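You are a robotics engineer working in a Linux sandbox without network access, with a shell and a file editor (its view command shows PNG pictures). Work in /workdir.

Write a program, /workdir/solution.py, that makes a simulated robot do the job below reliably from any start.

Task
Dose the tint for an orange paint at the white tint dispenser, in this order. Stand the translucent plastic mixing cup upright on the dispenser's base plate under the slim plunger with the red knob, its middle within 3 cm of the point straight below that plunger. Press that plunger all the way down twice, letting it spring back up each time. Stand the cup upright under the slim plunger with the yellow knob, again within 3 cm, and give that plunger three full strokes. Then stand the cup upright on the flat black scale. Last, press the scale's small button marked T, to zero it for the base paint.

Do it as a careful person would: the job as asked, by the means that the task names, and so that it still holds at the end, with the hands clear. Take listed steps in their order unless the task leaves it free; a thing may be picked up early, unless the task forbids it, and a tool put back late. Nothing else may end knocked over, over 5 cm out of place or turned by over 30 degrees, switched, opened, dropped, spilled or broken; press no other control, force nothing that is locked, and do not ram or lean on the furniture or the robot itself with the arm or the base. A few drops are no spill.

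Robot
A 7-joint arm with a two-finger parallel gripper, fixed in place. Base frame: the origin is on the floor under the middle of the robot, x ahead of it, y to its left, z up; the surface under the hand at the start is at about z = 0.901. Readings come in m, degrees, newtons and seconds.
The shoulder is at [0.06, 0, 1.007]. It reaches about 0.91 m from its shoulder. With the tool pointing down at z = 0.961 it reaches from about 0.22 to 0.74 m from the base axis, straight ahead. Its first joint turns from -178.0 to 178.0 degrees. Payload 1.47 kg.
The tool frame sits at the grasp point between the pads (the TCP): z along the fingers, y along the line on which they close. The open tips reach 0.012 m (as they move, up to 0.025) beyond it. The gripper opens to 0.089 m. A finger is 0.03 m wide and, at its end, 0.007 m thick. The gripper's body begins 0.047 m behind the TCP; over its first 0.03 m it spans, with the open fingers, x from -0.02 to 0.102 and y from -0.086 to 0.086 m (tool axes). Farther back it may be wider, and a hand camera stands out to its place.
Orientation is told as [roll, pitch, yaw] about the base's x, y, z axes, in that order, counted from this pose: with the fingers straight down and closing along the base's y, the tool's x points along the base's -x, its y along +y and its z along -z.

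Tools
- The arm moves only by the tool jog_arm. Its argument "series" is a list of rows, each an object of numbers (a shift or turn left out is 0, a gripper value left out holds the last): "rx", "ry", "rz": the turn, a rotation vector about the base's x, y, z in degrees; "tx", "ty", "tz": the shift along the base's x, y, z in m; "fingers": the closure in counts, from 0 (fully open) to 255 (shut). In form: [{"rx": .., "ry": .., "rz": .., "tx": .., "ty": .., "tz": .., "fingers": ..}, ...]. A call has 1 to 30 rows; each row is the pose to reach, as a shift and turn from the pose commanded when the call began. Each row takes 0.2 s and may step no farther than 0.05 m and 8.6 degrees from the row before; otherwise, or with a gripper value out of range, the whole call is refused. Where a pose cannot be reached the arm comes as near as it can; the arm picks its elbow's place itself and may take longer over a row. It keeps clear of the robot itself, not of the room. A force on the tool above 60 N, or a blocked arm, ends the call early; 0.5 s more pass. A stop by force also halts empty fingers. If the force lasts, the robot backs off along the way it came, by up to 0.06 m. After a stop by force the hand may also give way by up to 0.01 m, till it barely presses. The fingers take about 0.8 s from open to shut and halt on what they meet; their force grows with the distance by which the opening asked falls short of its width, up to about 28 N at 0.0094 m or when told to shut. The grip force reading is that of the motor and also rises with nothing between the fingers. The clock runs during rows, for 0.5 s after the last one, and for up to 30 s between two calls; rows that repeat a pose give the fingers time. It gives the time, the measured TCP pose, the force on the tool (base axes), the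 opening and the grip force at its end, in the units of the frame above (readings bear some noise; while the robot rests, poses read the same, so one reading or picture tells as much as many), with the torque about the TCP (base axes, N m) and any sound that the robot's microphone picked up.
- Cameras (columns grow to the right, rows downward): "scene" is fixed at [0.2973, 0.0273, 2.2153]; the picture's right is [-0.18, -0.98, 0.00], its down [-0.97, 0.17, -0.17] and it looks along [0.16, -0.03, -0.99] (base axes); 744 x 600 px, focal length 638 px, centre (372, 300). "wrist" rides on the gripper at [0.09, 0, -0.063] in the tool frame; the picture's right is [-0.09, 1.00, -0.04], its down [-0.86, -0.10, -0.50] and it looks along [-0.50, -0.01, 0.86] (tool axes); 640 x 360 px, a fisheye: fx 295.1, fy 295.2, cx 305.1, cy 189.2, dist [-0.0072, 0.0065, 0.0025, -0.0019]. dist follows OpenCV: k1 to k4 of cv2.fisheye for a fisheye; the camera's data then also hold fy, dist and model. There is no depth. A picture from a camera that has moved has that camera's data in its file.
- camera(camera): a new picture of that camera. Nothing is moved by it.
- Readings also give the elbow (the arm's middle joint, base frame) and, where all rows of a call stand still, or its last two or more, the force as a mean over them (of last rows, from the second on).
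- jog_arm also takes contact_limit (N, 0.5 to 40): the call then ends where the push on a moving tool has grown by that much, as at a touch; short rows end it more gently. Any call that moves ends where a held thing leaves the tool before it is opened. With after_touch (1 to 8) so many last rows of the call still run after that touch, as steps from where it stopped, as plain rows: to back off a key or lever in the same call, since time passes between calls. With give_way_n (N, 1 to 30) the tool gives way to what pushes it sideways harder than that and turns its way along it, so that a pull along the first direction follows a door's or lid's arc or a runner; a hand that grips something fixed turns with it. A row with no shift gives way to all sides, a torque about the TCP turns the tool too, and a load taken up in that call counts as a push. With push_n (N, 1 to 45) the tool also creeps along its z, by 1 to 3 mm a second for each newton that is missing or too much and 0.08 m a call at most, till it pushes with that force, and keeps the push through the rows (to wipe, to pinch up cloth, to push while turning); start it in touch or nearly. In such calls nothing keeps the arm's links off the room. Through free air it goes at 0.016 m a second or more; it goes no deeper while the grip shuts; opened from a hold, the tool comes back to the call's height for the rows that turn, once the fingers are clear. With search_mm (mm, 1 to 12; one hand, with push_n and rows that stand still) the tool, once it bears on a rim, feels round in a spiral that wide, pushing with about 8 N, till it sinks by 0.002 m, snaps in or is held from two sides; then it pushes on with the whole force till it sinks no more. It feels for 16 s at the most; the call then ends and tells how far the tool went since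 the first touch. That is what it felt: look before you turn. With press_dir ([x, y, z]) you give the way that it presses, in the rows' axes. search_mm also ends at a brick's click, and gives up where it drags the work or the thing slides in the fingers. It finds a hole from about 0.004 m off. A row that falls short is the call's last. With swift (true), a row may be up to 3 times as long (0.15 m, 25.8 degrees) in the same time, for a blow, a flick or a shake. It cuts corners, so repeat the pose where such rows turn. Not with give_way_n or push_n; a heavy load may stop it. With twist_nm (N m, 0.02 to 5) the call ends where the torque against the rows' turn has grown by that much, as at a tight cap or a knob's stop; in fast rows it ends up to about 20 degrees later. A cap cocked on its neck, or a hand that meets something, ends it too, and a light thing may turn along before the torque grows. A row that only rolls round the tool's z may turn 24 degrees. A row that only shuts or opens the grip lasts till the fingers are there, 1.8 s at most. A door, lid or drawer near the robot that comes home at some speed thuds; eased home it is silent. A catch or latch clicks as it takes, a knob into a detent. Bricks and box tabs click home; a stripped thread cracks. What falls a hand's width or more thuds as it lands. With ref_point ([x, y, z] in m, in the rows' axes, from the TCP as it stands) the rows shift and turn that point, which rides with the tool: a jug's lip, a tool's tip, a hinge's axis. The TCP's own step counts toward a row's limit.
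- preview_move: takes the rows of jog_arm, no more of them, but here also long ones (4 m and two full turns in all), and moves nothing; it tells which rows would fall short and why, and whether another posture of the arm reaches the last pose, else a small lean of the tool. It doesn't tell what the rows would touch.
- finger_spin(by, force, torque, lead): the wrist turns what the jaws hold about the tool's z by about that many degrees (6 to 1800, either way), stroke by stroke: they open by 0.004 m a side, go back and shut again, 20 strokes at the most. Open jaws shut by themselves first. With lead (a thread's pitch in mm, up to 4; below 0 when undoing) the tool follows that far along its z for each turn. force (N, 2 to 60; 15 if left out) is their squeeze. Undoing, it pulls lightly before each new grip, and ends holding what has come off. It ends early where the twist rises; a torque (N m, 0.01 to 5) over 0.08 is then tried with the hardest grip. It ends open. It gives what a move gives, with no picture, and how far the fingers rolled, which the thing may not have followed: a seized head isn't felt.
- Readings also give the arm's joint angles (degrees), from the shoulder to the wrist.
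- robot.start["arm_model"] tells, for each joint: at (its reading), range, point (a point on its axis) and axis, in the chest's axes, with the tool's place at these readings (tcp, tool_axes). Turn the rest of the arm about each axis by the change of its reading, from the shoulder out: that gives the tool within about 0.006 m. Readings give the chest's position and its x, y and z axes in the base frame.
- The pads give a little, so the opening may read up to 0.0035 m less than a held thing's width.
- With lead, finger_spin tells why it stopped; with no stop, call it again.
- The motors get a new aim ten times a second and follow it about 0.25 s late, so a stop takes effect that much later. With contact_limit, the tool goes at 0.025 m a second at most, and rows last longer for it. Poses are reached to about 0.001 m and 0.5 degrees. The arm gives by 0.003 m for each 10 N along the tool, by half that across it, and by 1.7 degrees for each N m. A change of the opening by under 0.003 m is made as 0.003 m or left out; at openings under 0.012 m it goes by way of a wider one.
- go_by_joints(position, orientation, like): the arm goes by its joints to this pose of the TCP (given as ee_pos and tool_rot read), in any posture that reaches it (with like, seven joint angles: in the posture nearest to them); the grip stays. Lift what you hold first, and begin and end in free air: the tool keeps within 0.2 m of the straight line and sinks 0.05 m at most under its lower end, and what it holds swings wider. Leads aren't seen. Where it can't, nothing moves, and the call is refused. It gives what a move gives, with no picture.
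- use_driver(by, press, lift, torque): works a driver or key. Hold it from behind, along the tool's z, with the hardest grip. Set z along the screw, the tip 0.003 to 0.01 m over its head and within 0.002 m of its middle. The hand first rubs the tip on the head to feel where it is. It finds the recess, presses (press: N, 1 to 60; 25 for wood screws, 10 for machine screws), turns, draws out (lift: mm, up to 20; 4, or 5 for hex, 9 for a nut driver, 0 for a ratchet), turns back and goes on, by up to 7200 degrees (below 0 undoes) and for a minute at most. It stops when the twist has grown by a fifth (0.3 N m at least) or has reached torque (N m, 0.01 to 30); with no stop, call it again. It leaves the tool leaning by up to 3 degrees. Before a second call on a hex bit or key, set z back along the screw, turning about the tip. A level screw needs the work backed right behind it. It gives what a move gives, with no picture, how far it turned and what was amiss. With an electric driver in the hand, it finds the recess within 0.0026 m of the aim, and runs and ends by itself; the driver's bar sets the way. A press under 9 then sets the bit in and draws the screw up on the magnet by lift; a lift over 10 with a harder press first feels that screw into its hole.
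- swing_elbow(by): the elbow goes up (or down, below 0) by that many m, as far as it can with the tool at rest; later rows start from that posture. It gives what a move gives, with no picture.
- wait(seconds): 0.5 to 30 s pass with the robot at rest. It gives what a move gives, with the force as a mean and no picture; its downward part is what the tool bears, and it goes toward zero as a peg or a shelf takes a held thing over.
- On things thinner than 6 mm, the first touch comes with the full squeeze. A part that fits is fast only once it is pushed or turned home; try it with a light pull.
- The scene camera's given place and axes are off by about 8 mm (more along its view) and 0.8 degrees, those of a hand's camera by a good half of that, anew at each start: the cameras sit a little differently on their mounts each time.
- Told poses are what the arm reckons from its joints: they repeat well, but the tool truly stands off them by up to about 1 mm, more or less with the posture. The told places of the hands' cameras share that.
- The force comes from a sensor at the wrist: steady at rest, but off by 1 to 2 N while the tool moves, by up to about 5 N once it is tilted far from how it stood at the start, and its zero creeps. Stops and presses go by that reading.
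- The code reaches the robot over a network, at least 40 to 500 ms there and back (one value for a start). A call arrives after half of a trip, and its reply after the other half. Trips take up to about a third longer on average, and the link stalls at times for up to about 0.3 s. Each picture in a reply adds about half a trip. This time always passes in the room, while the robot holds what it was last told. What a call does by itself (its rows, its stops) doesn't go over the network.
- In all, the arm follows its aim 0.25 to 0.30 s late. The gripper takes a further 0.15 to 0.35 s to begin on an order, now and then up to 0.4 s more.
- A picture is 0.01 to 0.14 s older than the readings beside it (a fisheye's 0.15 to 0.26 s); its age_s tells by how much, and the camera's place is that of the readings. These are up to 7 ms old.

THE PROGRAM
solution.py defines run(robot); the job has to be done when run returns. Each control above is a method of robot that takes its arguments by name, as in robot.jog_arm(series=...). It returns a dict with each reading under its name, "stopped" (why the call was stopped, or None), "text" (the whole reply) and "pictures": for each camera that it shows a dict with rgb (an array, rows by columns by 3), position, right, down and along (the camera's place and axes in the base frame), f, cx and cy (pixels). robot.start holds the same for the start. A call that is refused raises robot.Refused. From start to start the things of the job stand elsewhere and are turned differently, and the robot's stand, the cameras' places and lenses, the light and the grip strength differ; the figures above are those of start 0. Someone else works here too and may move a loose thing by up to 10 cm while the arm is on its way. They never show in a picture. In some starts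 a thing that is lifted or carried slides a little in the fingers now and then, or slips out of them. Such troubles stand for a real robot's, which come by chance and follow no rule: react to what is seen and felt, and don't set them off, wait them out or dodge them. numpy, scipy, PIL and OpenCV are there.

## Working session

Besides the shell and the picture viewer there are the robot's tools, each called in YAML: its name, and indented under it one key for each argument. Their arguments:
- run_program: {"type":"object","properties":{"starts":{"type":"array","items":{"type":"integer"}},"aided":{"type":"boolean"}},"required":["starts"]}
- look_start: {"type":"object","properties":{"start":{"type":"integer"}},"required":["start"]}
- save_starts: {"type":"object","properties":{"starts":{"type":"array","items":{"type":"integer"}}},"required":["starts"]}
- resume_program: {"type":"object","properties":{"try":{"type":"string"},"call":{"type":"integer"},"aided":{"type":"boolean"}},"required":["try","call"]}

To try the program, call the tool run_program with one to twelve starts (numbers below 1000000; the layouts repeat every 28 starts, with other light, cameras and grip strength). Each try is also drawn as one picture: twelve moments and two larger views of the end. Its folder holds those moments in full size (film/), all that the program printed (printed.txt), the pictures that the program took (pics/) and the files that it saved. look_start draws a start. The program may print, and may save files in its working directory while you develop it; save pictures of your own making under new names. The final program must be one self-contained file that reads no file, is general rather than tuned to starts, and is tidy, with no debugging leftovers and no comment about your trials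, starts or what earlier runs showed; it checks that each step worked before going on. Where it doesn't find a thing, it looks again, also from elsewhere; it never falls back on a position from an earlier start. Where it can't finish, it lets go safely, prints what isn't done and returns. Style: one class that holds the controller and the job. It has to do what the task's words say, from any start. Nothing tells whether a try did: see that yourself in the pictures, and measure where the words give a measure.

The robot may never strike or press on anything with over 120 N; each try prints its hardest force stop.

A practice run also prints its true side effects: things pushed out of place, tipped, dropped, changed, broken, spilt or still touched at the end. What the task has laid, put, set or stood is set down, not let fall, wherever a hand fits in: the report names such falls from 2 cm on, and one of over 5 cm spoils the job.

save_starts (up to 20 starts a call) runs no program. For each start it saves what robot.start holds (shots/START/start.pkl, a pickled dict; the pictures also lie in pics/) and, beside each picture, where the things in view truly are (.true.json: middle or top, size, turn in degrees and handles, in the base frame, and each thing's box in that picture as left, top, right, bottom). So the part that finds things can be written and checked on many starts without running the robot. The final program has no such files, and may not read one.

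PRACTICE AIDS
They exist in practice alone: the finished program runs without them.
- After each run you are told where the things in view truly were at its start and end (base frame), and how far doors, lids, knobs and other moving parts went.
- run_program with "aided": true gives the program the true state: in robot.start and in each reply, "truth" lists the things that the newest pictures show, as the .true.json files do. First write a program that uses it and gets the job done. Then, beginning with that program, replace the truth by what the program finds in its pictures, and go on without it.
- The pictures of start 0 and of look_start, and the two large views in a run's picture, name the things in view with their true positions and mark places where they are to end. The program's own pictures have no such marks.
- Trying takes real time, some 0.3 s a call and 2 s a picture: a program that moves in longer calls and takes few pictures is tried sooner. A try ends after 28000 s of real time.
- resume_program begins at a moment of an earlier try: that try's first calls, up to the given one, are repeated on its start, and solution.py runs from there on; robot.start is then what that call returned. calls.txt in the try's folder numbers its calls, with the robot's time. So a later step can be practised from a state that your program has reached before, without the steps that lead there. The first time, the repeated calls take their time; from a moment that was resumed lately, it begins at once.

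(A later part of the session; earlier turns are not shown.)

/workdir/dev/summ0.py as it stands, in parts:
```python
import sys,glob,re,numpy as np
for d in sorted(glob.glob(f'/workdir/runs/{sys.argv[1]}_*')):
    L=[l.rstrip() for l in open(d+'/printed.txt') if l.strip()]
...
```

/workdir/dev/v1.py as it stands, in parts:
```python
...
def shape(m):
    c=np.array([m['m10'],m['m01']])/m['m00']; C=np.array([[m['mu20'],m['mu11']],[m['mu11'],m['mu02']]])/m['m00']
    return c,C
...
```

```bash
cd /workdir && md5sum solution.py dev/main.py && ls runs/033_start1019 runs/033_start1019/film && ls runs/033_start1019/pics | tail -6 && tail -8 runs/033_start1019/calls.txt | cut -c1-160
```

```text
f10f5c31e8f6b1aaf068312f38ad921f  solution.py
f10f5c31e8f6b1aaf068312f38ad921f  dev/main.py
runs/033_start1019:
calls.txt
film
film.png
pics
printed.txt
solution.py

runs/033_start1019/film:
00_0s.png
01_16s.png
02_41s.png
03_62s.png
04_84s.png
05_107s.png
06_135s.png
07_172s.png
08_216s.png
09_255s.png
10_320s.png
11_387s.png
306_wrist.json
306_wrist.png
310_wrist.json
310_wrist.png
312_wrist.json
312_wrist.png
265 380.1 s jog_arm
266 380.6 s camera
267 381.9 s preview_move
268 383.6 s jog_arm
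269 384.8 s jog_arm
270 385.2 s camera
271 386.5 s jog_arm
272 387.0 s camera
```

View /workdir/runs/033_start1019/film.png

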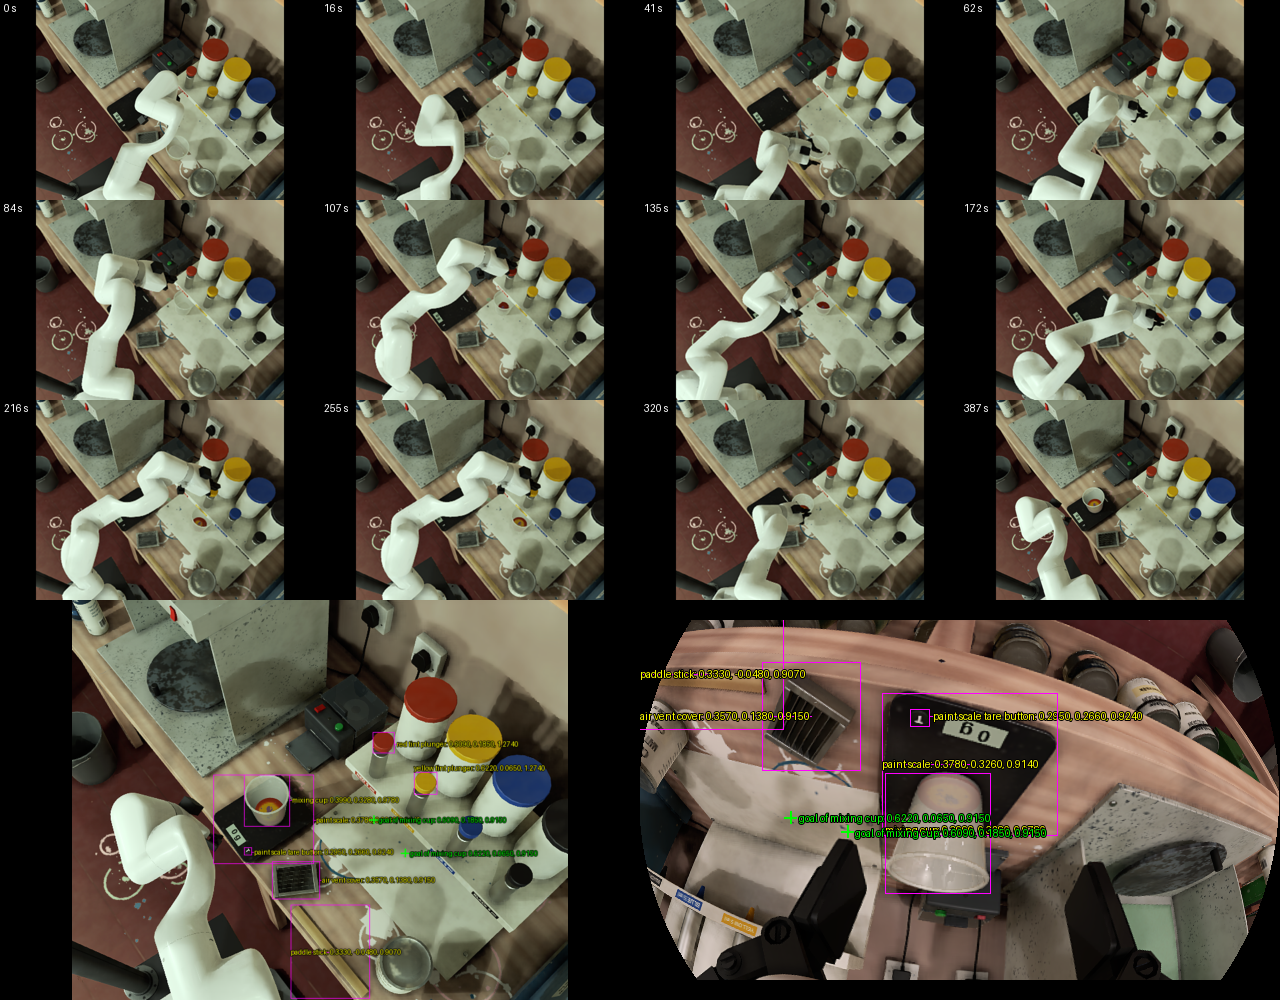

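```bash
cd /workdir && cat > dev/ends.py <<'EOF'
import sys,glob,cv2,numpy as np
ims=[]
for d in sorted(glob.glob(f'/workdir/runs/{sys.argv[1]}_*')):
    a=cv2.imread(sorted(glob.glob(d+'/film/*.png'))[-1]); h,w=a.shape[:2]
    a=cv2.resize(a[int(h*.15):int(h*.9),int(w*.12):int(w*.88)],(335,270),interpolation=cv2.INTER_AREA)
    b=cv2.imread(sorted(glob.glob(d+'/pics/*wrist.png'))[-1])[::-1,::-1][:,110:530]
    b=cv2.resize(b,(315,270),interpolation=cv2.INTER_AREA)
    im=np.hstack([a,b]); cv2.putText(im,d.split('start')[-1],(5,22),0,.7,(0,255,0),2); ims.append(im)
while len(ims)%3: ims.append(ims[0]*0)
cv2.imwrite('/workdir/dev/ends.png',np.vstack([np.hstack(ims[i:i+3]) for i in range(0,len(ims),3)]))
EOF
python3 dev/ends.py 033
```

```text
(no output)
```

View /workdir/dev/ends.png

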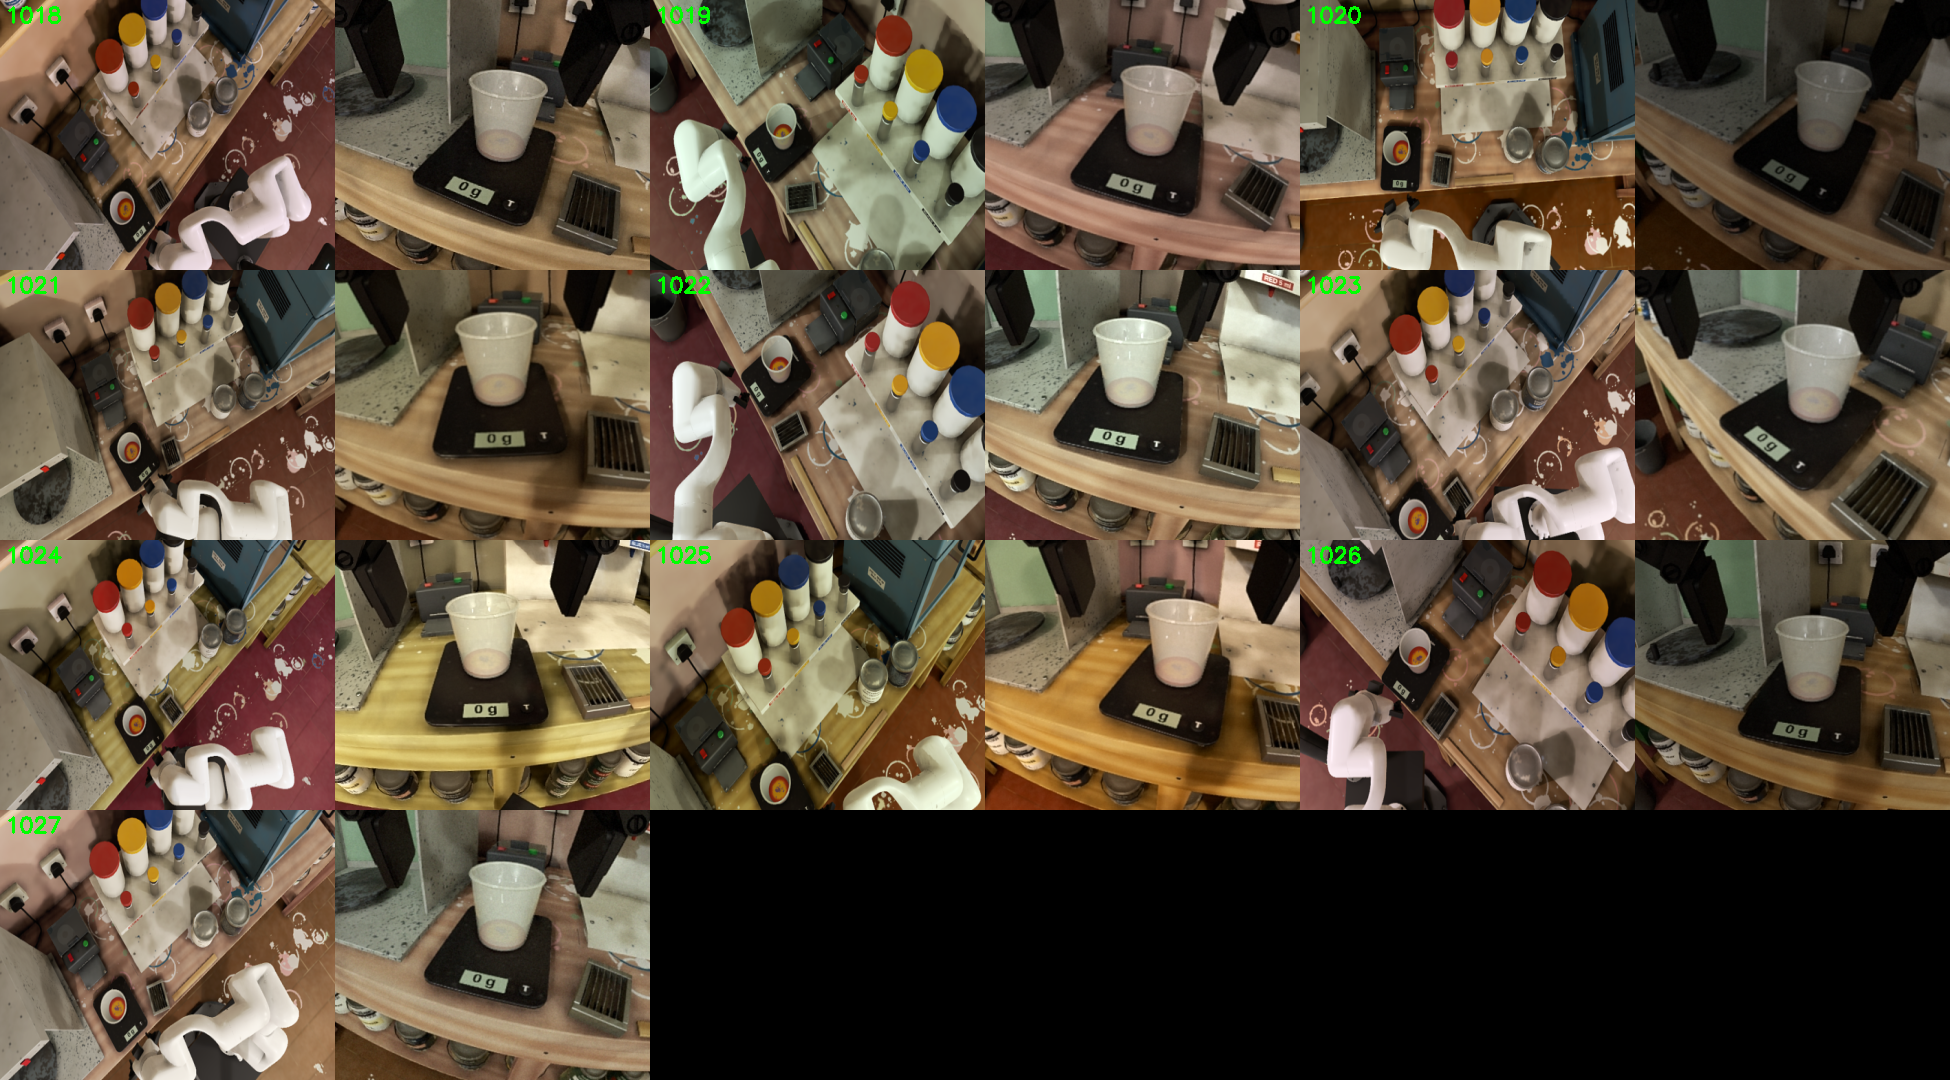

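run_program:
  starts: [1028,1029,1030,1031,1032,1033,1034,1035]

```text
start 1028: the program ran to its end; ended at 292 s after 251 calls; force stops 0; side effects: none; picture: runs/034_start1028/film.png
truly, at the start (base frame, m): mixing cup middle [0.292, 0.318, 0.956], turned -124.0 degrees; tint dispenser stand top [0.52, 0.408, 0.913], turned -39.0 degrees; red tint plunger middle [0.374, 0.513, 1.27], slid to -0.0 (shut 0.0, open 0.016); yellow tint plunger middle [0.467, 0.438, 1.27], slid to -0.0 (shut 0.0, open 0.016); paint scale pan top [0.052, 0.532, 0.919], turned -42.0 degrees; paint scale tare button middle [0.023, 0.418, 0.92], slid to -0.0 (shut 0.0, open 0.002); paint tin lid middle [0.433, 0.219, 1.011], turned -13.0 degrees; eggshell paint tin middle [0.515, 0.1, 0.965], turned -23.0 degrees; white base tin middle [0.433, 0.219, 0.955], turned -13.0 degrees; paddle stick middle [0.272, 0.208, 0.904], turned -40.0 degrees; blue tint plunger middle [0.561, 0.363, 1.27], slid to -0.0 (shut 0.0, open 0.016); black tint plunger middle [0.654, 0.288, 1.27], slid to -0.0 (shut 0.0, open 0.016)
truly, at the end (base frame, m): mixing cup middle [0.054, 0.533, 0.974], turned -82.0 degrees; tint dispenser stand top [0.52, 0.408, 0.913], turned -39.0 degrees; red tint plunger middle [0.374, 0.513, 1.27], slid to -0.0 (shut 0.0, open 0.016); yellow tint plunger middle [0.467, 0.438, 1.27], slid to -0.0 (shut 0.0, open 0.016); paint scale pan top [0.052, 0.532, 0.919], turned -42.0 degrees; paint scale tare button middle [0.023, 0.418, 0.92], slid to -0.0 (shut 0.0, open 0.002); paint scale middle [0.04, 0.519, 0.91], turned -42.0 degrees; air vent cover middle [0.139, 0.376, 0.911], turned -123.0 degrees; paddle stick middle [0.272, 0.208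, 0.904], turned -40.0 degrees; spray booth fan switch middle [-0.093, 0.667, 1.372], turned to -12.0 degrees (shut -12.0, open 12.0); label printer print button middle [0.26, 0.707, 1.007], slid to -0.0 (shut 0.0, open 0.004); label printer power switch middle [0.198, 0.758, 1.004], turned to -12.0 degrees (shut -12.0, open 12.0)
truly, parts that move: red tint plunger slides from 0 (shut) to 16 (open) mm: -0 at the start, -0 to 16 on the way, -0 at the end; yellow tint plunger slides from 0 (shut) to 16 (open) mm: -0 at the start, -0 to 16 on the way, -0 at the end; paint scale tare button slides from 0 (shut) to 2 (open) mm: -0 at the start, -0 to 2 on the way, -0 at the end; blue tint plunger slides from 0 (shut) to 16 (open) mm: -0 at the start, -0 to -0 on the way, -0 at the end; black tint plunger slides from 0 (shut) to 16 (open) mm: -0 at the start, -0 to -0 on the way, -0 at the end; spray booth fan switch turns from -12 (shut) to 12 (open) degrees: -12 at the start, -12 to -12 on the way, -12 at the end; label printer print button slides from 0 (shut) to 4 (open) mm: -0 at the start, -0 to -0 on the way, -0 at the end; label printer power switch turns from -12 (shut) to 12 (open) degrees: -12 at the start, -12 to -12 on the way, -12 at the end
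Done: find the dispenser.
Done: find the cup.
The cup stands 8 mm from the point below the red plunger.
The red plunger went down 16.9 mm.
The red plunger went down 17.1 mm.
Done: dose the red tint.
The cup stands 5 mm from the point below the yellow plunger.
The yellow plunger went down 15.8 mm.
The yellow plunger went down 15.8 mm.
The yellow plunger went down 15.7 mm.
Done: dose the yellow tint.
Done: stand the cup on the scale.
Done: zero the scale.

start 1029: the program ran to its end; ended at 292 s after 248 calls; force stops 0; side effects: none; picture: runs/034_start1029/film.png
truly, at the start (base frame, m): mixing cup middle [0.373, -0.261, 0.946], turned -33.0 degrees; tint dispenser stand top [0.461, -0.467, 0.903], turned -136.0 degrees; red tint plunger middle [0.583, -0.334, 1.261], slid to -0.0 (shut 0.0, open 0.016); yellow tint plunger middle [0.497, -0.418, 1.261], slid to -0.0 (shut 0.0, open 0.016); paint scale pan top [0.625, -0.024, 0.909], turned -133.0 degrees; paint scale tare button middle [0.512, 0.007, 0.91], slid to -0.0 (shut 0.0, open 0.002); air vent cover middle [0.463, -0.102, 0.901], turned 127.0 degrees; paddle stick middle [0.284, -0.214, 0.894], turned -140.0 degrees; paint tin lid middle [0.267, -0.361, 1.001], turned -149.0 degrees; paint scale middle [0.612, -0.012, 0.9], turned -133.0 degrees
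truly, at the end (base frame, m): mixing cup middle [0.627, -0.027, 0.964], turned 0.0 degrees; tint dispenser stand top [0.461, -0.467, 0.903], turned -136.0 degrees; red tint plunger middle [0.583, -0.334, 1.261], slid to -0.0 (shut 0.0, open 0.016); yellow tint plunger middle [0.497, -0.418, 1.261], slid to -0.0 (shut 0.0, open 0.016); paint scale pan top [0.625, -0.024, 0.909], turned -133.0 degrees; paint scale tare button middle [0.512, 0.007, 0.91], slid to -0.0 (shut 0.0, open 0.002); paint scale middle [0.612, -0.012, 0.9], turned -133.0 degrees; air vent cover middle [0.463, -0.102, 0.901], turned 127.0 degrees; paddle stick middle [0.284, -0.214, 0.894], turned -140.0 degrees
truly, parts that move: red tint plunger slides from 0 (shut) to 16 (open) mm: -0 at the start, -0 to 16 on the way, -0 at the end; yellow tint plunger slides from 0 (shut) to 16 (open) mm: -0 at the start, -0 to 16 on the way, -0 at the end; paint scale tare button slides from 0 (shut) to 2 (open) mm: -0 at the start, -0 to 2 on the way, -0 at the end; blue tint plunger slides from 0 (shut) to 16 (open) mm: -0 at the start, -0 to -0 on the way, -0 at the end; black tint plunger slides from 0 (shut) to 16 (open) mm: -0 at the start, -0 to -0 on the way, -0 at the end; label printer print button slides from 0 (shut) to 4 (open) mm: -0 at the start, -0 to -0 on the way, -0 at the end; label printer power switch turns from -12 (shut) to 12 (open) degrees: -12 at the start, -12 to -12 on the way, -12 at the end; label printer lid turns from 0 (shut) to 100 (open) degrees: -0 at the start, -0 to -0 on the way, -0 at the end
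Done: find the dispenser.
Done: find the cup.
The cup stands 5 mm from the point below the red plunger.
The red plunger went down 16.9 mm.
The red plunger went down 16.9 mm.
Done: dose the red tint.
The cup stands 8 mm from the point below the yellow plunger.
The yellow plunger went down 15.8 mm.
The yellow plunger went down 15.7 mm.
The yellow plunger went down 15.7 mm.
Done: dose the yellow tint.
Done: stand the cup on the scale.
Done: zero the scale.

start 1030: the program ran to its end; ended at 257 s after 245 calls; force stops 0; side effects: none; picture: runs/034_start1030/film.png
truly, at the start (base frame, m): mixing cup middle [0.35, -0.238, 0.947], turned -56.0 degrees; tint dispenser stand top [0.414, -0.456, 0.904], turned -135.0 degrees; red tint plunger middle [0.533, -0.321, 1.261], slid to -0.0 (shut 0.0, open 0.016); yellow tint plunger middle [0.449, -0.407, 1.261], slid to -0.0 (shut 0.0, open 0.016); paint scale pan top [0.565, -0.038, 0.91], turned -146.0 degrees; paint scale tare button middle [0.461, 0.017, 0.911], slid to -0.0 (shut 0.0, open 0.002); air vent cover middle [0.391, -0.097, 0.902], turned 126.0 degrees; paint scale middle [0.555, -0.023, 0.901], turned -146.0 degrees; paddle stick middle [0.229, -0.202, 0.894], turned -135.0 degrees
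truly, at the end (base frame, m): mixing cup middle [0.565, -0.043, 0.965], turned -21.0 degrees; tint dispenser stand top [0.414, -0.456, 0.904], turned -135.0 degrees; red tint plunger middle [0.533, -0.321, 1.261], slid to -0.0 (shut 0.0, open 0.016); yellow tint plunger middle [0.449, -0.407, 1.261], slid to -0.0 (shut 0.0, open 0.016); paint scale pan top [0.565, -0.038, 0.91], turned -146.0 degrees; paint scale tare button middle [0.461, 0.017, 0.911], slid to -0.0 (shut 0.0, open 0.002); paint scale middle [0.555, -0.023, 0.901], turned -146.0 degrees; air vent cover middle [0.391, -0.097, 0.902], turned 126.0 degrees; paddle stick middle [0.229, -0.202, 0.894], turned -135.0 degrees; label printer print button middle [0.738, -0.228, 0.997], slid to -0.0 (shut 0.0, open 0.004); label printer power switch middle [0.794, -0.171, 0.995], turned to -12.0 degrees (shut -12.0, open 12.0)
truly, parts that move: red tint plunger slides from 0 (shut) to 16 (open) mm: -0 at the start, -0 to 16 on the way, -0 at the end; yellow tint plunger slides from 0 (shut) to 16 (open) mm: -0 at the start, -0 to 16 on the way, -0 at the end; paint scale tare button slides from 0 (shut) to 2 (open) mm: -0 at the start, -0 to 2 on the way, -0 at the end; blue tint plunger slides from 0 (shut) to 16 (open) mm: -0 at the start, -0 to -0 on the way, -0 at the end; black tint plunger slides from 0 (shut) to 16 (open) mm: -0 at the start, -0 to -0 on the way, -0 at the end; label printer print button slides from 0 (shut) to 4 (open) mm: -0 at the start, -0 to -0 on the way, -0 at the end; label printer power switch turns from -12 (shut) to 12 (open) degrees: -12 at the start, -12 to -12 on the way, -12 at the end; label printer lid turns from 0 (shut) to 100 (open) degrees: -0 at the start,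 -0 to -0 on the way, -0 at the end
Done: find the dispenser.
Done: find the cup.
The cup stands 4 mm from the point below the red plunger.
The red plunger went down 16.9 mm.
The red plunger went down 16.7 mm.
Done: dose the red tint.
The cup stands 6 mm from the point below the yellow plunger.
The yellow plunger went down 16.2 mm.
The yellow plunger went down 16.0 mm.
The yellow plunger went down 16.5 mm.
Done: dose the yellow tint.
Done: stand the cup on the scale.
Done: zero the scale.

start 1031: the program ran to its end; ended at 348 s after 259 calls; force stops 0; side effects: none; picture: runs/034_start1031/film.png
truly, at the start (base frame, m): mixing cup middle [0.477, 0.003, 0.955], turned -155.0 degrees; tint dispenser stand top [0.673, 0.003, 0.912], turned -85.0 degrees; red tint plunger middle [0.648, 0.182, 1.269], slid to -0.0 (shut 0.0, open 0.016); yellow tint plunger middle [0.658, 0.062, 1.269], slid to -0.0 (shut 0.0, open 0.016); paint scale pan top [0.454, 0.321, 0.918], turned -83.0 degrees; paint scale tare button middle [0.357, 0.255, 0.919], slid to -0.0 (shut 0.0, open 0.002); blue tint plunger middle [0.668, -0.057, 1.269], slid to -0.0 (shut 0.0, open 0.016); air vent cover middle [0.39, 0.139, 0.91], turned -175.0 degrees; paint tin lid middle [0.476, -0.176, 1.01], turned -143.0 degrees; paddle stick middle [0.366, -0.049, 0.902], turned -85.0 degrees; black tint plunger middle [0.679, -0.177, 1.269], slid to -0.0 (shut 0.0, open 0.016); paint scale middle [0.436, 0.319, 0.909], turned -83.0 degrees; white base tin middle [0.476, -0.176, 0.953], turned -143.0 degrees
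truly, at the end (base frame, m): mixing cup middle [0.456, 0.319, 0.973], turned -134.0 degrees; tint dispenser stand top [0.673, 0.003, 0.912], turned -85.0 degrees; red tint plunger middle [0.648, 0.182, 1.269], slid to -0.0 (shut 0.0, open 0.016); yellow tint plunger middle [0.658, 0.062, 1.269], slid to -0.0 (shut 0.0, open 0.016); paint scale pan top [0.454, 0.321, 0.918], turned -83.0 degrees; paint scale tare button middle [0.357, 0.255, 0.919], slid to -0.0 (shut 0.0, open 0.002); paint scale middle [0.436, 0.319, 0.909], turned -83.0 degrees; air vent cover middle [0.39, 0.139, 0.91], turned -175.0 degrees; paddle stick middle [0.366, -0.049, 0.902], turned -85.0 degrees
truly, parts that move: red tint plunger slides from 0 (shut) to 16 (open) mm: -0 at the start, -0 to 16 on the way, -0 at the end; yellow tint plunger slides from 0 (shut) to 16 (open) mm: -0 at the start, -0 to 16 on the way, -0 at the end; paint scale tare button slides from 0 (shut) to 2 (open) mm: -0 at the start, -0 to 2 on the way, -0 at the end; blue tint plunger slides from 0 (shut) to 16 (open) mm: -0 at the start, -0 to -0 on the way, -0 at the end; black tint plunger slides from 0 (shut) to 16 (open) mm: -0 at the start, -0 to -0 on the way, -0 at the end; label printer print button slides from 0 (shut) to 4 (open) mm: -0 at the start, -0 to -0 on the way, -0 at the end; label printer power switch turns from -12 (shut) to 12 (open) degrees: -12 at the start, -12 to -12 on the way, -12 at the end; label printer lid turns from 0 (shut) to 100 (open) degrees: -0 at the start, -0 to -0 on the way, -0 at the end
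Done: find the dispenser.
Done: find the cup.
The cup stands 4 mm from the point below the red plunger.
The red plunger went down 16.9 mm.
The red plunger went down 16.8 mm.
Done: dose the red tint.
The cup stands 4 mm from the point below the yellow plunger.
The yellow plunger went down 14.7 mm.
The yellow plunger went down 14.7 mm.
The yellow plunger went down 14.9 mm.
Done: dose the yellow tint.
Done: stand the cup on the scale.
Done: zero the scale.

start 1032: the program ran to its end; ended at 305 s after 239 calls; force stops 0; side effects: none; picture: runs/034_start1032/film.png
truly, at the start (base frame, m): mixing cup middle [0.357, -0.239, 0.952], turned 119.0 degrees; tint dispenser stand top [0.434, -0.425, 0.909], turned -133.0 degrees; red tint plunger middle [0.55, -0.287, 1.266], slid to -0.0 (shut 0.0, open 0.016); yellow tint plunger middle [0.468, -0.375, 1.266], slid to -0.0 (shut 0.0, open 0.016); paint scale pan top [0.562, -0.003, 0.915], turned -132.0 degrees; paint scale tare button middle [0.447, 0.025, 0.916], slid to -0.0 (shut 0.0, open 0.002); air vent cover middle [0.397, -0.07, 0.907], turned 137.0 degrees; paint scale middle [0.548, 0.009, 0.906], turned -132.0 degrees; paddle stick middle [0.249, -0.203, 0.899], turned -137.0 degrees; paint tin lid middle [0.226, -0.357, 1.007], turned -109.0 degrees
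truly, at the end (base frame, m): mixing cup middle [0.562, -0.005, 0.97], turned 155.0 degrees; tint dispenser stand top [0.434, -0.425, 0.909], turned -133.0 degrees; red tint plunger middle [0.55, -0.287, 1.266], slid to -0.0 (shut 0.0, open 0.016); yellow tint plunger middle [0.468, -0.375, 1.266], slid to -0.0 (shut 0.0, open 0.016); paint scale pan top [0.562, -0.003, 0.915], turned -132.0 degrees; paint scale tare button middle [0.447, 0.025, 0.916], slid to -0.0 (shut 0.0, open 0.002); paint scale middle [0.548, 0.009, 0.906], turned -132.0 degrees; air vent cover middle [0.397, -0.07, 0.907], turned 137.0 degrees; paddle stick middle [0.249, -0.203, 0.899], turned -137.0 degrees; spray booth fan switch middle [0.74, 0.166, 1.368], turned to -12.0 degrees (shut -12.0, open 12.0)
truly, parts that move: red tint plunger slides from 0 (shut) to 16 (open) mm: -0 at the start, -0 to 16 on the way, -0 at the end; yellow tint plunger slides from 0 (shut) to 16 (open) mm: -0 at the start, -0 to 16 on the way, -0 at the end; paint scale tare button slides from 0 (shut) to 2 (open) mm: -0 at the start, -0 to 2 on the way, -0 at the end; blue tint plunger slides from 0 (shut) to 16 (open) mm: -0 at the start, -0 to -0 on the way, -0 at the end; black tint plunger slides from 0 (shut) to 16 (open) mm: -0 at the start, -0 to -0 on the way, -0 at the end; spray booth fan switch turns from -12 (shut) to 12 (open) degrees: -12 at the start, -12 to -12 on the way, -12 at the end; label printer print button slides from 0 (shut) to 4 (open) mm: -0 at the start, -0 to -0 on the way, -0 at the end; label printer power switch turns from -12 (shut) to 12 (open) degrees: -12 at the start, -12 to -12 on the way, -12 at the end
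Done: find the dispenser.
Done: find the cup.
The cup stands 3 mm from the point below the red plunger.
The red plunger went down 16.9 mm.
The red plunger went down 16.7 mm.
Done: dose the red tint.
The cup stands 4 mm from the point below the yellow plunger.
The yellow plunger went down 15.5 mm.
The yellow plunger went down 15.5 mm.
The yellow plunger went down 15.5 mm.
Done: dose the yellow tint.
Done: stand the cup on the scale.
Done: zero the scale.

start 1033: the program ran to its end; ended at 299 s after 248 calls; force stops 0; side effects: none; picture: runs/034_start1033/film.png
truly, at the start (base frame, m): mixing cup middle [0.404, -0.236, 0.949], turned 122.0 degrees; tint dispenser stand top [0.456, -0.463, 0.906], turned -136.0 degrees; red tint plunger middle [0.579, -0.332, 1.263], slid to -0.0 (shut 0.0, open 0.016); yellow tint plunger middle [0.492, -0.414, 1.263], slid to -0.0 (shut 0.0, open 0.016); paint scale pan top [0.625, -0.014, 0.912], turned -134.0 degrees; paint scale tare button middle [0.512, 0.019, 0.913], slid to -0.0 (shut 0.0, open 0.002); air vent cover middle [0.465, -0.083, 0.904], turned 137.0 degrees; paddle stick middle [0.296, -0.187, 0.896], turned -136.0 degrees; paint tin lid middle [0.279, -0.36, 1.004], turned -154.0 degrees; paint scale middle [0.612, -0.001, 0.903], turned -134.0 degrees
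truly, at the end (base frame, m): mixing cup middle [0.626, -0.016, 0.967], turned 166.0 degrees; tint dispenser stand top [0.456, -0.463, 0.906], turned -136.0 degrees; red tint plunger middle [0.579, -0.332, 1.263], slid to -0.0 (shut 0.0, open 0.016); yellow tint plunger middle [0.492, -0.414, 1.263], slid to -0.0 (shut 0.0, open 0.016); paint scale pan top [0.625, -0.014, 0.912], turned -134.0 degrees; paint scale tare button middle [0.512, 0.019, 0.913], slid to -0.0 (shut 0.0, open 0.002); paint scale middle [0.612, -0.001, 0.903], turned -134.0 degrees; air vent cover middle [0.465, -0.083, 0.904], turned 137.0 degrees; paddle stick middle [0.296, -0.187, 0.896], turned -136.0 degrees
truly, parts that move: red tint plunger slides from 0 (shut) to 16 (open) mm: -0 at the start, -0 to 16 on the way, -0 at the end; yellow tint plunger slides from 0 (shut) to 16 (open) mm: -0 at the start, -0 to 16 on the way, -0 at the end; paint scale tare button slides from 0 (shut) to 2 (open) mm: -0 at the start, -0 to 2 on the way, -0 at the end; blue tint plunger slides from 0 (shut) to 16 (open) mm: -0 at the start, -0 to -0 on the way, -0 at the end; black tint plunger slides from 0 (shut) to 16 (open) mm: -0 at the start, -0 to -0 on the way, -0 at the end; label printer print button slides from 0 (shut) to 4 (open) mm: -0 at the start, -0 to -0 on the way, -0 at the end; label printer power switch turns from -12 (shut) to 12 (open) degrees: -12 at the start, -12 to -12 on the way, -12 at the end; label printer lid turns from 0 (shut) to 100 (open) degrees: -0 at the start, -0 to -0 on the way, -0 at the end
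Done: find the dispenser.
Done: find the cup.
The cup stands 4 mm from the point below the red plunger.
The red plunger went down 17.2 mm.
The red plunger went down 17.3 mm.
Done: dose the red tint.
The cup stands 5 mm from the point below the yellow plunger.
The yellow plunger went down 15.8 mm.
The yellow plunger went down 15.6 mm.
The yellow plunger went down 15.6 mm.
Done: dose the yellow tint.
Done: stand the cup on the scale.
Done: zero the scale.

start 1034: the program ran to its end; ended at 280 s after 250 calls; force stops 0; side effects: none; picture: runs/034_start1034/film.png
truly, at the start (base frame, m): mixing cup middle [0.371, -0.263, 0.954], turned 125.0 degrees; tint dispenser stand top [0.435, -0.49, 0.911], turned -131.0 degrees; red tint plunger middle [0.544, -0.347, 1.268], slid to -0.0 (shut 0.0, open 0.016); yellow tint plunger middle [0.466, -0.438, 1.268], slid to -0.0 (shut 0.0, open 0.016); paint scale pan top [0.569, -0.015, 0.917], turned -127.0 degrees; paint scale tare button middle [0.453, 0.005, 0.918], slid to -0.0 (shut 0.0, open 0.002); air vent cover middle [0.419, -0.106, 0.909], turned 140.0 degrees; paint scale middle [0.554, -0.004, 0.908], turned -127.0 degrees; paddle stick middle [0.258, -0.22, 0.901], turned -131.0 degrees; spray booth fan switch middle [0.713, 0.115, 1.37], turned to -12.0 degrees (shut -12.0, open 12.0); paint tin lid middle [0.245, -0.391, 1.009], turned -141.0 degrees
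truly, at the end (base frame, m): mixing cup middle [0.568, -0.017, 0.972], turned 155.0 degrees; tint dispenser stand top [0.435, -0.49, 0.911], turned -131.0 degrees; red tint plunger middle [0.544, -0.347, 1.268], slid to -0.0 (shut 0.0, open 0.016); yellow tint plunger middle [0.466, -0.438, 1.268], slid to -0.0 (shut 0.0, open 0.016); paint scale pan top [0.57, -0.015, 0.917], turned -127.0 degrees; paint scale tare button middle [0.454, 0.005, 0.918], slid to -0.0 (shut 0.0, open 0.002); paint scale middle [0.556, -0.004, 0.908], turned -127.0 degrees; air vent cover middle [0.419, -0.106, 0.909], turned 140.0 degrees; paddle stick middle [0.258, -0.22, 0.901], turned -131.0 degrees; spray booth fan switch middle [0.713, 0.115, 1.37], turned to -12.0 degrees (shut -12.0, open 12.0)
truly, parts that move: red tint plunger slides from 0 (shut) to 16 (open) mm: -0 at the start, -0 to 16 on the way, -0 at the end; yellow tint plunger slides from 0 (shut) to 16 (open) mm: -0 at the start, -0 to 16 on the way, -0 at the end; paint scale tare button slides from 0 (shut) to 2 (open) mm: -0 at the start, -0 to 2 on the way, -0 at the end; spray booth fan switch turns from -12 (shut) to 12 (open) degrees: -12 at the start, -12 to -12 on the way, -12 at the end; blue tint plunger slides from 0 (shut) to 16 (open) mm: -0 at the start, -0 to -0 on the way, -0 at the end; black tint plunger slides from 0 (shut) to 16 (open) mm: -0 at the start, -0 to -0 on the way, -0 at the end; label printer print button slides from 0 (shut) to 4 (open) mm: -0 at the start, -0 to -0 on the way, -0 at the end; label printer power switch turns from -12 (shut) to 12 (open) degrees: -12 at the start, -12 to -12 on the way, -12 at the end
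Done: find the dispenser.
Done: find the cup.
The cup stands 5 mm from the point below the red plunger.
The red plunger went down 16.6 mm.
The red plunger went down 16.4 mm.
Done: dose the red tint.
The cup stands 6 mm from the point below the yellow plunger.
The yellow plunger went down 15.8 mm.
The yellow plunger went down 15.7 mm.
The yellow plunger went down 15.7 mm.
Done: dose the yellow tint.
Done: stand the cup on the scale.
Done: zero the scale.

start 1035: the program ran to its end; ended at 321 s after 234 calls; force stops 0; side effects: none; picture: runs/034_start1035/film.png
truly, at the start (base frame, m): mixing cup middle [0.446, 0.06, 0.95], turned 87.0 degrees; tint dispenser stand top [0.64, -0.035, 0.907], turned -89.0 degrees; red tint plunger middle [0.627, 0.144, 1.264], slid to -0.0 (shut 0.0, open 0.016); yellow tint plunger middle [0.629, 0.024, 1.264], slid to -0.0 (shut 0.0, open 0.016); paint scale pan top [0.427, 0.399, 0.913], turned -87.0 degrees; paint scale tare button middle [0.326, 0.339, 0.914], slid to -0.0 (shut 0.0, open 0.002); blue tint plunger middle [0.631, -0.096, 1.264], slid to -0.0 (shut 0.0, open 0.016); paint tin lid middle [0.443, -0.084, 1.005], turned -140.0 degrees; white base tin middle [0.443, -0.084, 0.948], turned -140.0 degrees; paddle stick middle [0.329, 0.044, 0.897], turned -89.0 degrees; air vent cover middle [0.366, 0.229, 0.905], turned -179.0 degrees; black tint plunger middle [0.633, -0.216, 1.264], slid to -0.0 (shut 0.0, open 0.016); eggshell paint tin middle [0.392, -0.229, 0.959], turned -53.0 degrees; paint scale middle [0.409, 0.398, 0.904], turned -87.0 degrees; label printer print button middle [0.704, 0.356, 1.001], slid to -0.0 (shut 0.0, open 0.004)
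truly, at the end (base frame, m): mixing cup middle [0.429, 0.398, 0.968], turned 133.0 degrees; tint dispenser stand top [0.64, -0.035, 0.907], turned -89.0 degrees; red tint plunger middle [0.627, 0.144, 1.264], slid to -0.0 (shut 0.0, open 0.016); yellow tint plunger middle [0.629, 0.024, 1.264], slid to -0.0 (shut 0.0, open 0.016); paint scale pan top [0.427, 0.399, 0.913], turned -87.0 degrees; paint scale tare button middle [0.326, 0.339, 0.914], slid to -0.0 (shut 0.0, open 0.002); paint scale middle [0.409, 0.398, 0.904], turned -87.0 degrees; air vent cover middle [0.366, 0.229, 0.905], turned -179.0 degrees; paddle stick middle [0.329, 0.044, 0.897], turned -89.0 degrees; spray booth fan switch middle [0.447, 0.602, 1.365], turned to -12.0 degrees (shut -12.0, open 12.0)
truly, parts that move: red tint plunger slides from 0 (shut) to 16 (open) mm: -0 at the start, -0 to 16 on the way, -0 at the end; yellow tint plunger slides from 0 (shut) to 16 (open) mm: -0 at the start, -0 to 16 on the way, -0 at the end; paint scale tare button slides from 0 (shut) to 2 (open) mm: -0 at the start, -0 to 2 on the way, -0 at the end; blue tint plunger slides from 0 (shut) to 16 (open) mm: -0 at the start, -0 to -0 on the way, -0 at the end; black tint plunger slides from 0 (shut) to 16 (open) mm: -0 at the start, -0 to -0 on the way, -0 at the end; label printer print button slides from 0 (shut) to 4 (open) mm: -0 at the start, -0 to -0 on the way, -0 at the end; spray booth fan switch turns from -12 (shut) to 12 (open) degrees: -12 at the start, -12 to -12 on the way, -12 at the end; label printer power switch turns from -12 (shut) to 12 (open) degrees: -12 at the start, -12 to -12 on the way, -12 at the end
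Done: find the dispenser.
Done: find the cup.
The cup stands 8 mm from the point below the red plunger.
The red plunger went down 16.7 mm.
The red plunger went down 16.3 mm.
Done: dose the red tint.
The cup stands 8 mm from the point below the yellow plunger.
The yellow plunger went down 15.8 mm.
The yellow plunger went down 15.5 mm.
The yellow plunger went down 15.7 mm.
Done: dose the yellow tint.
Done: stand the cup on the scale.
Done: zero the scale.
```

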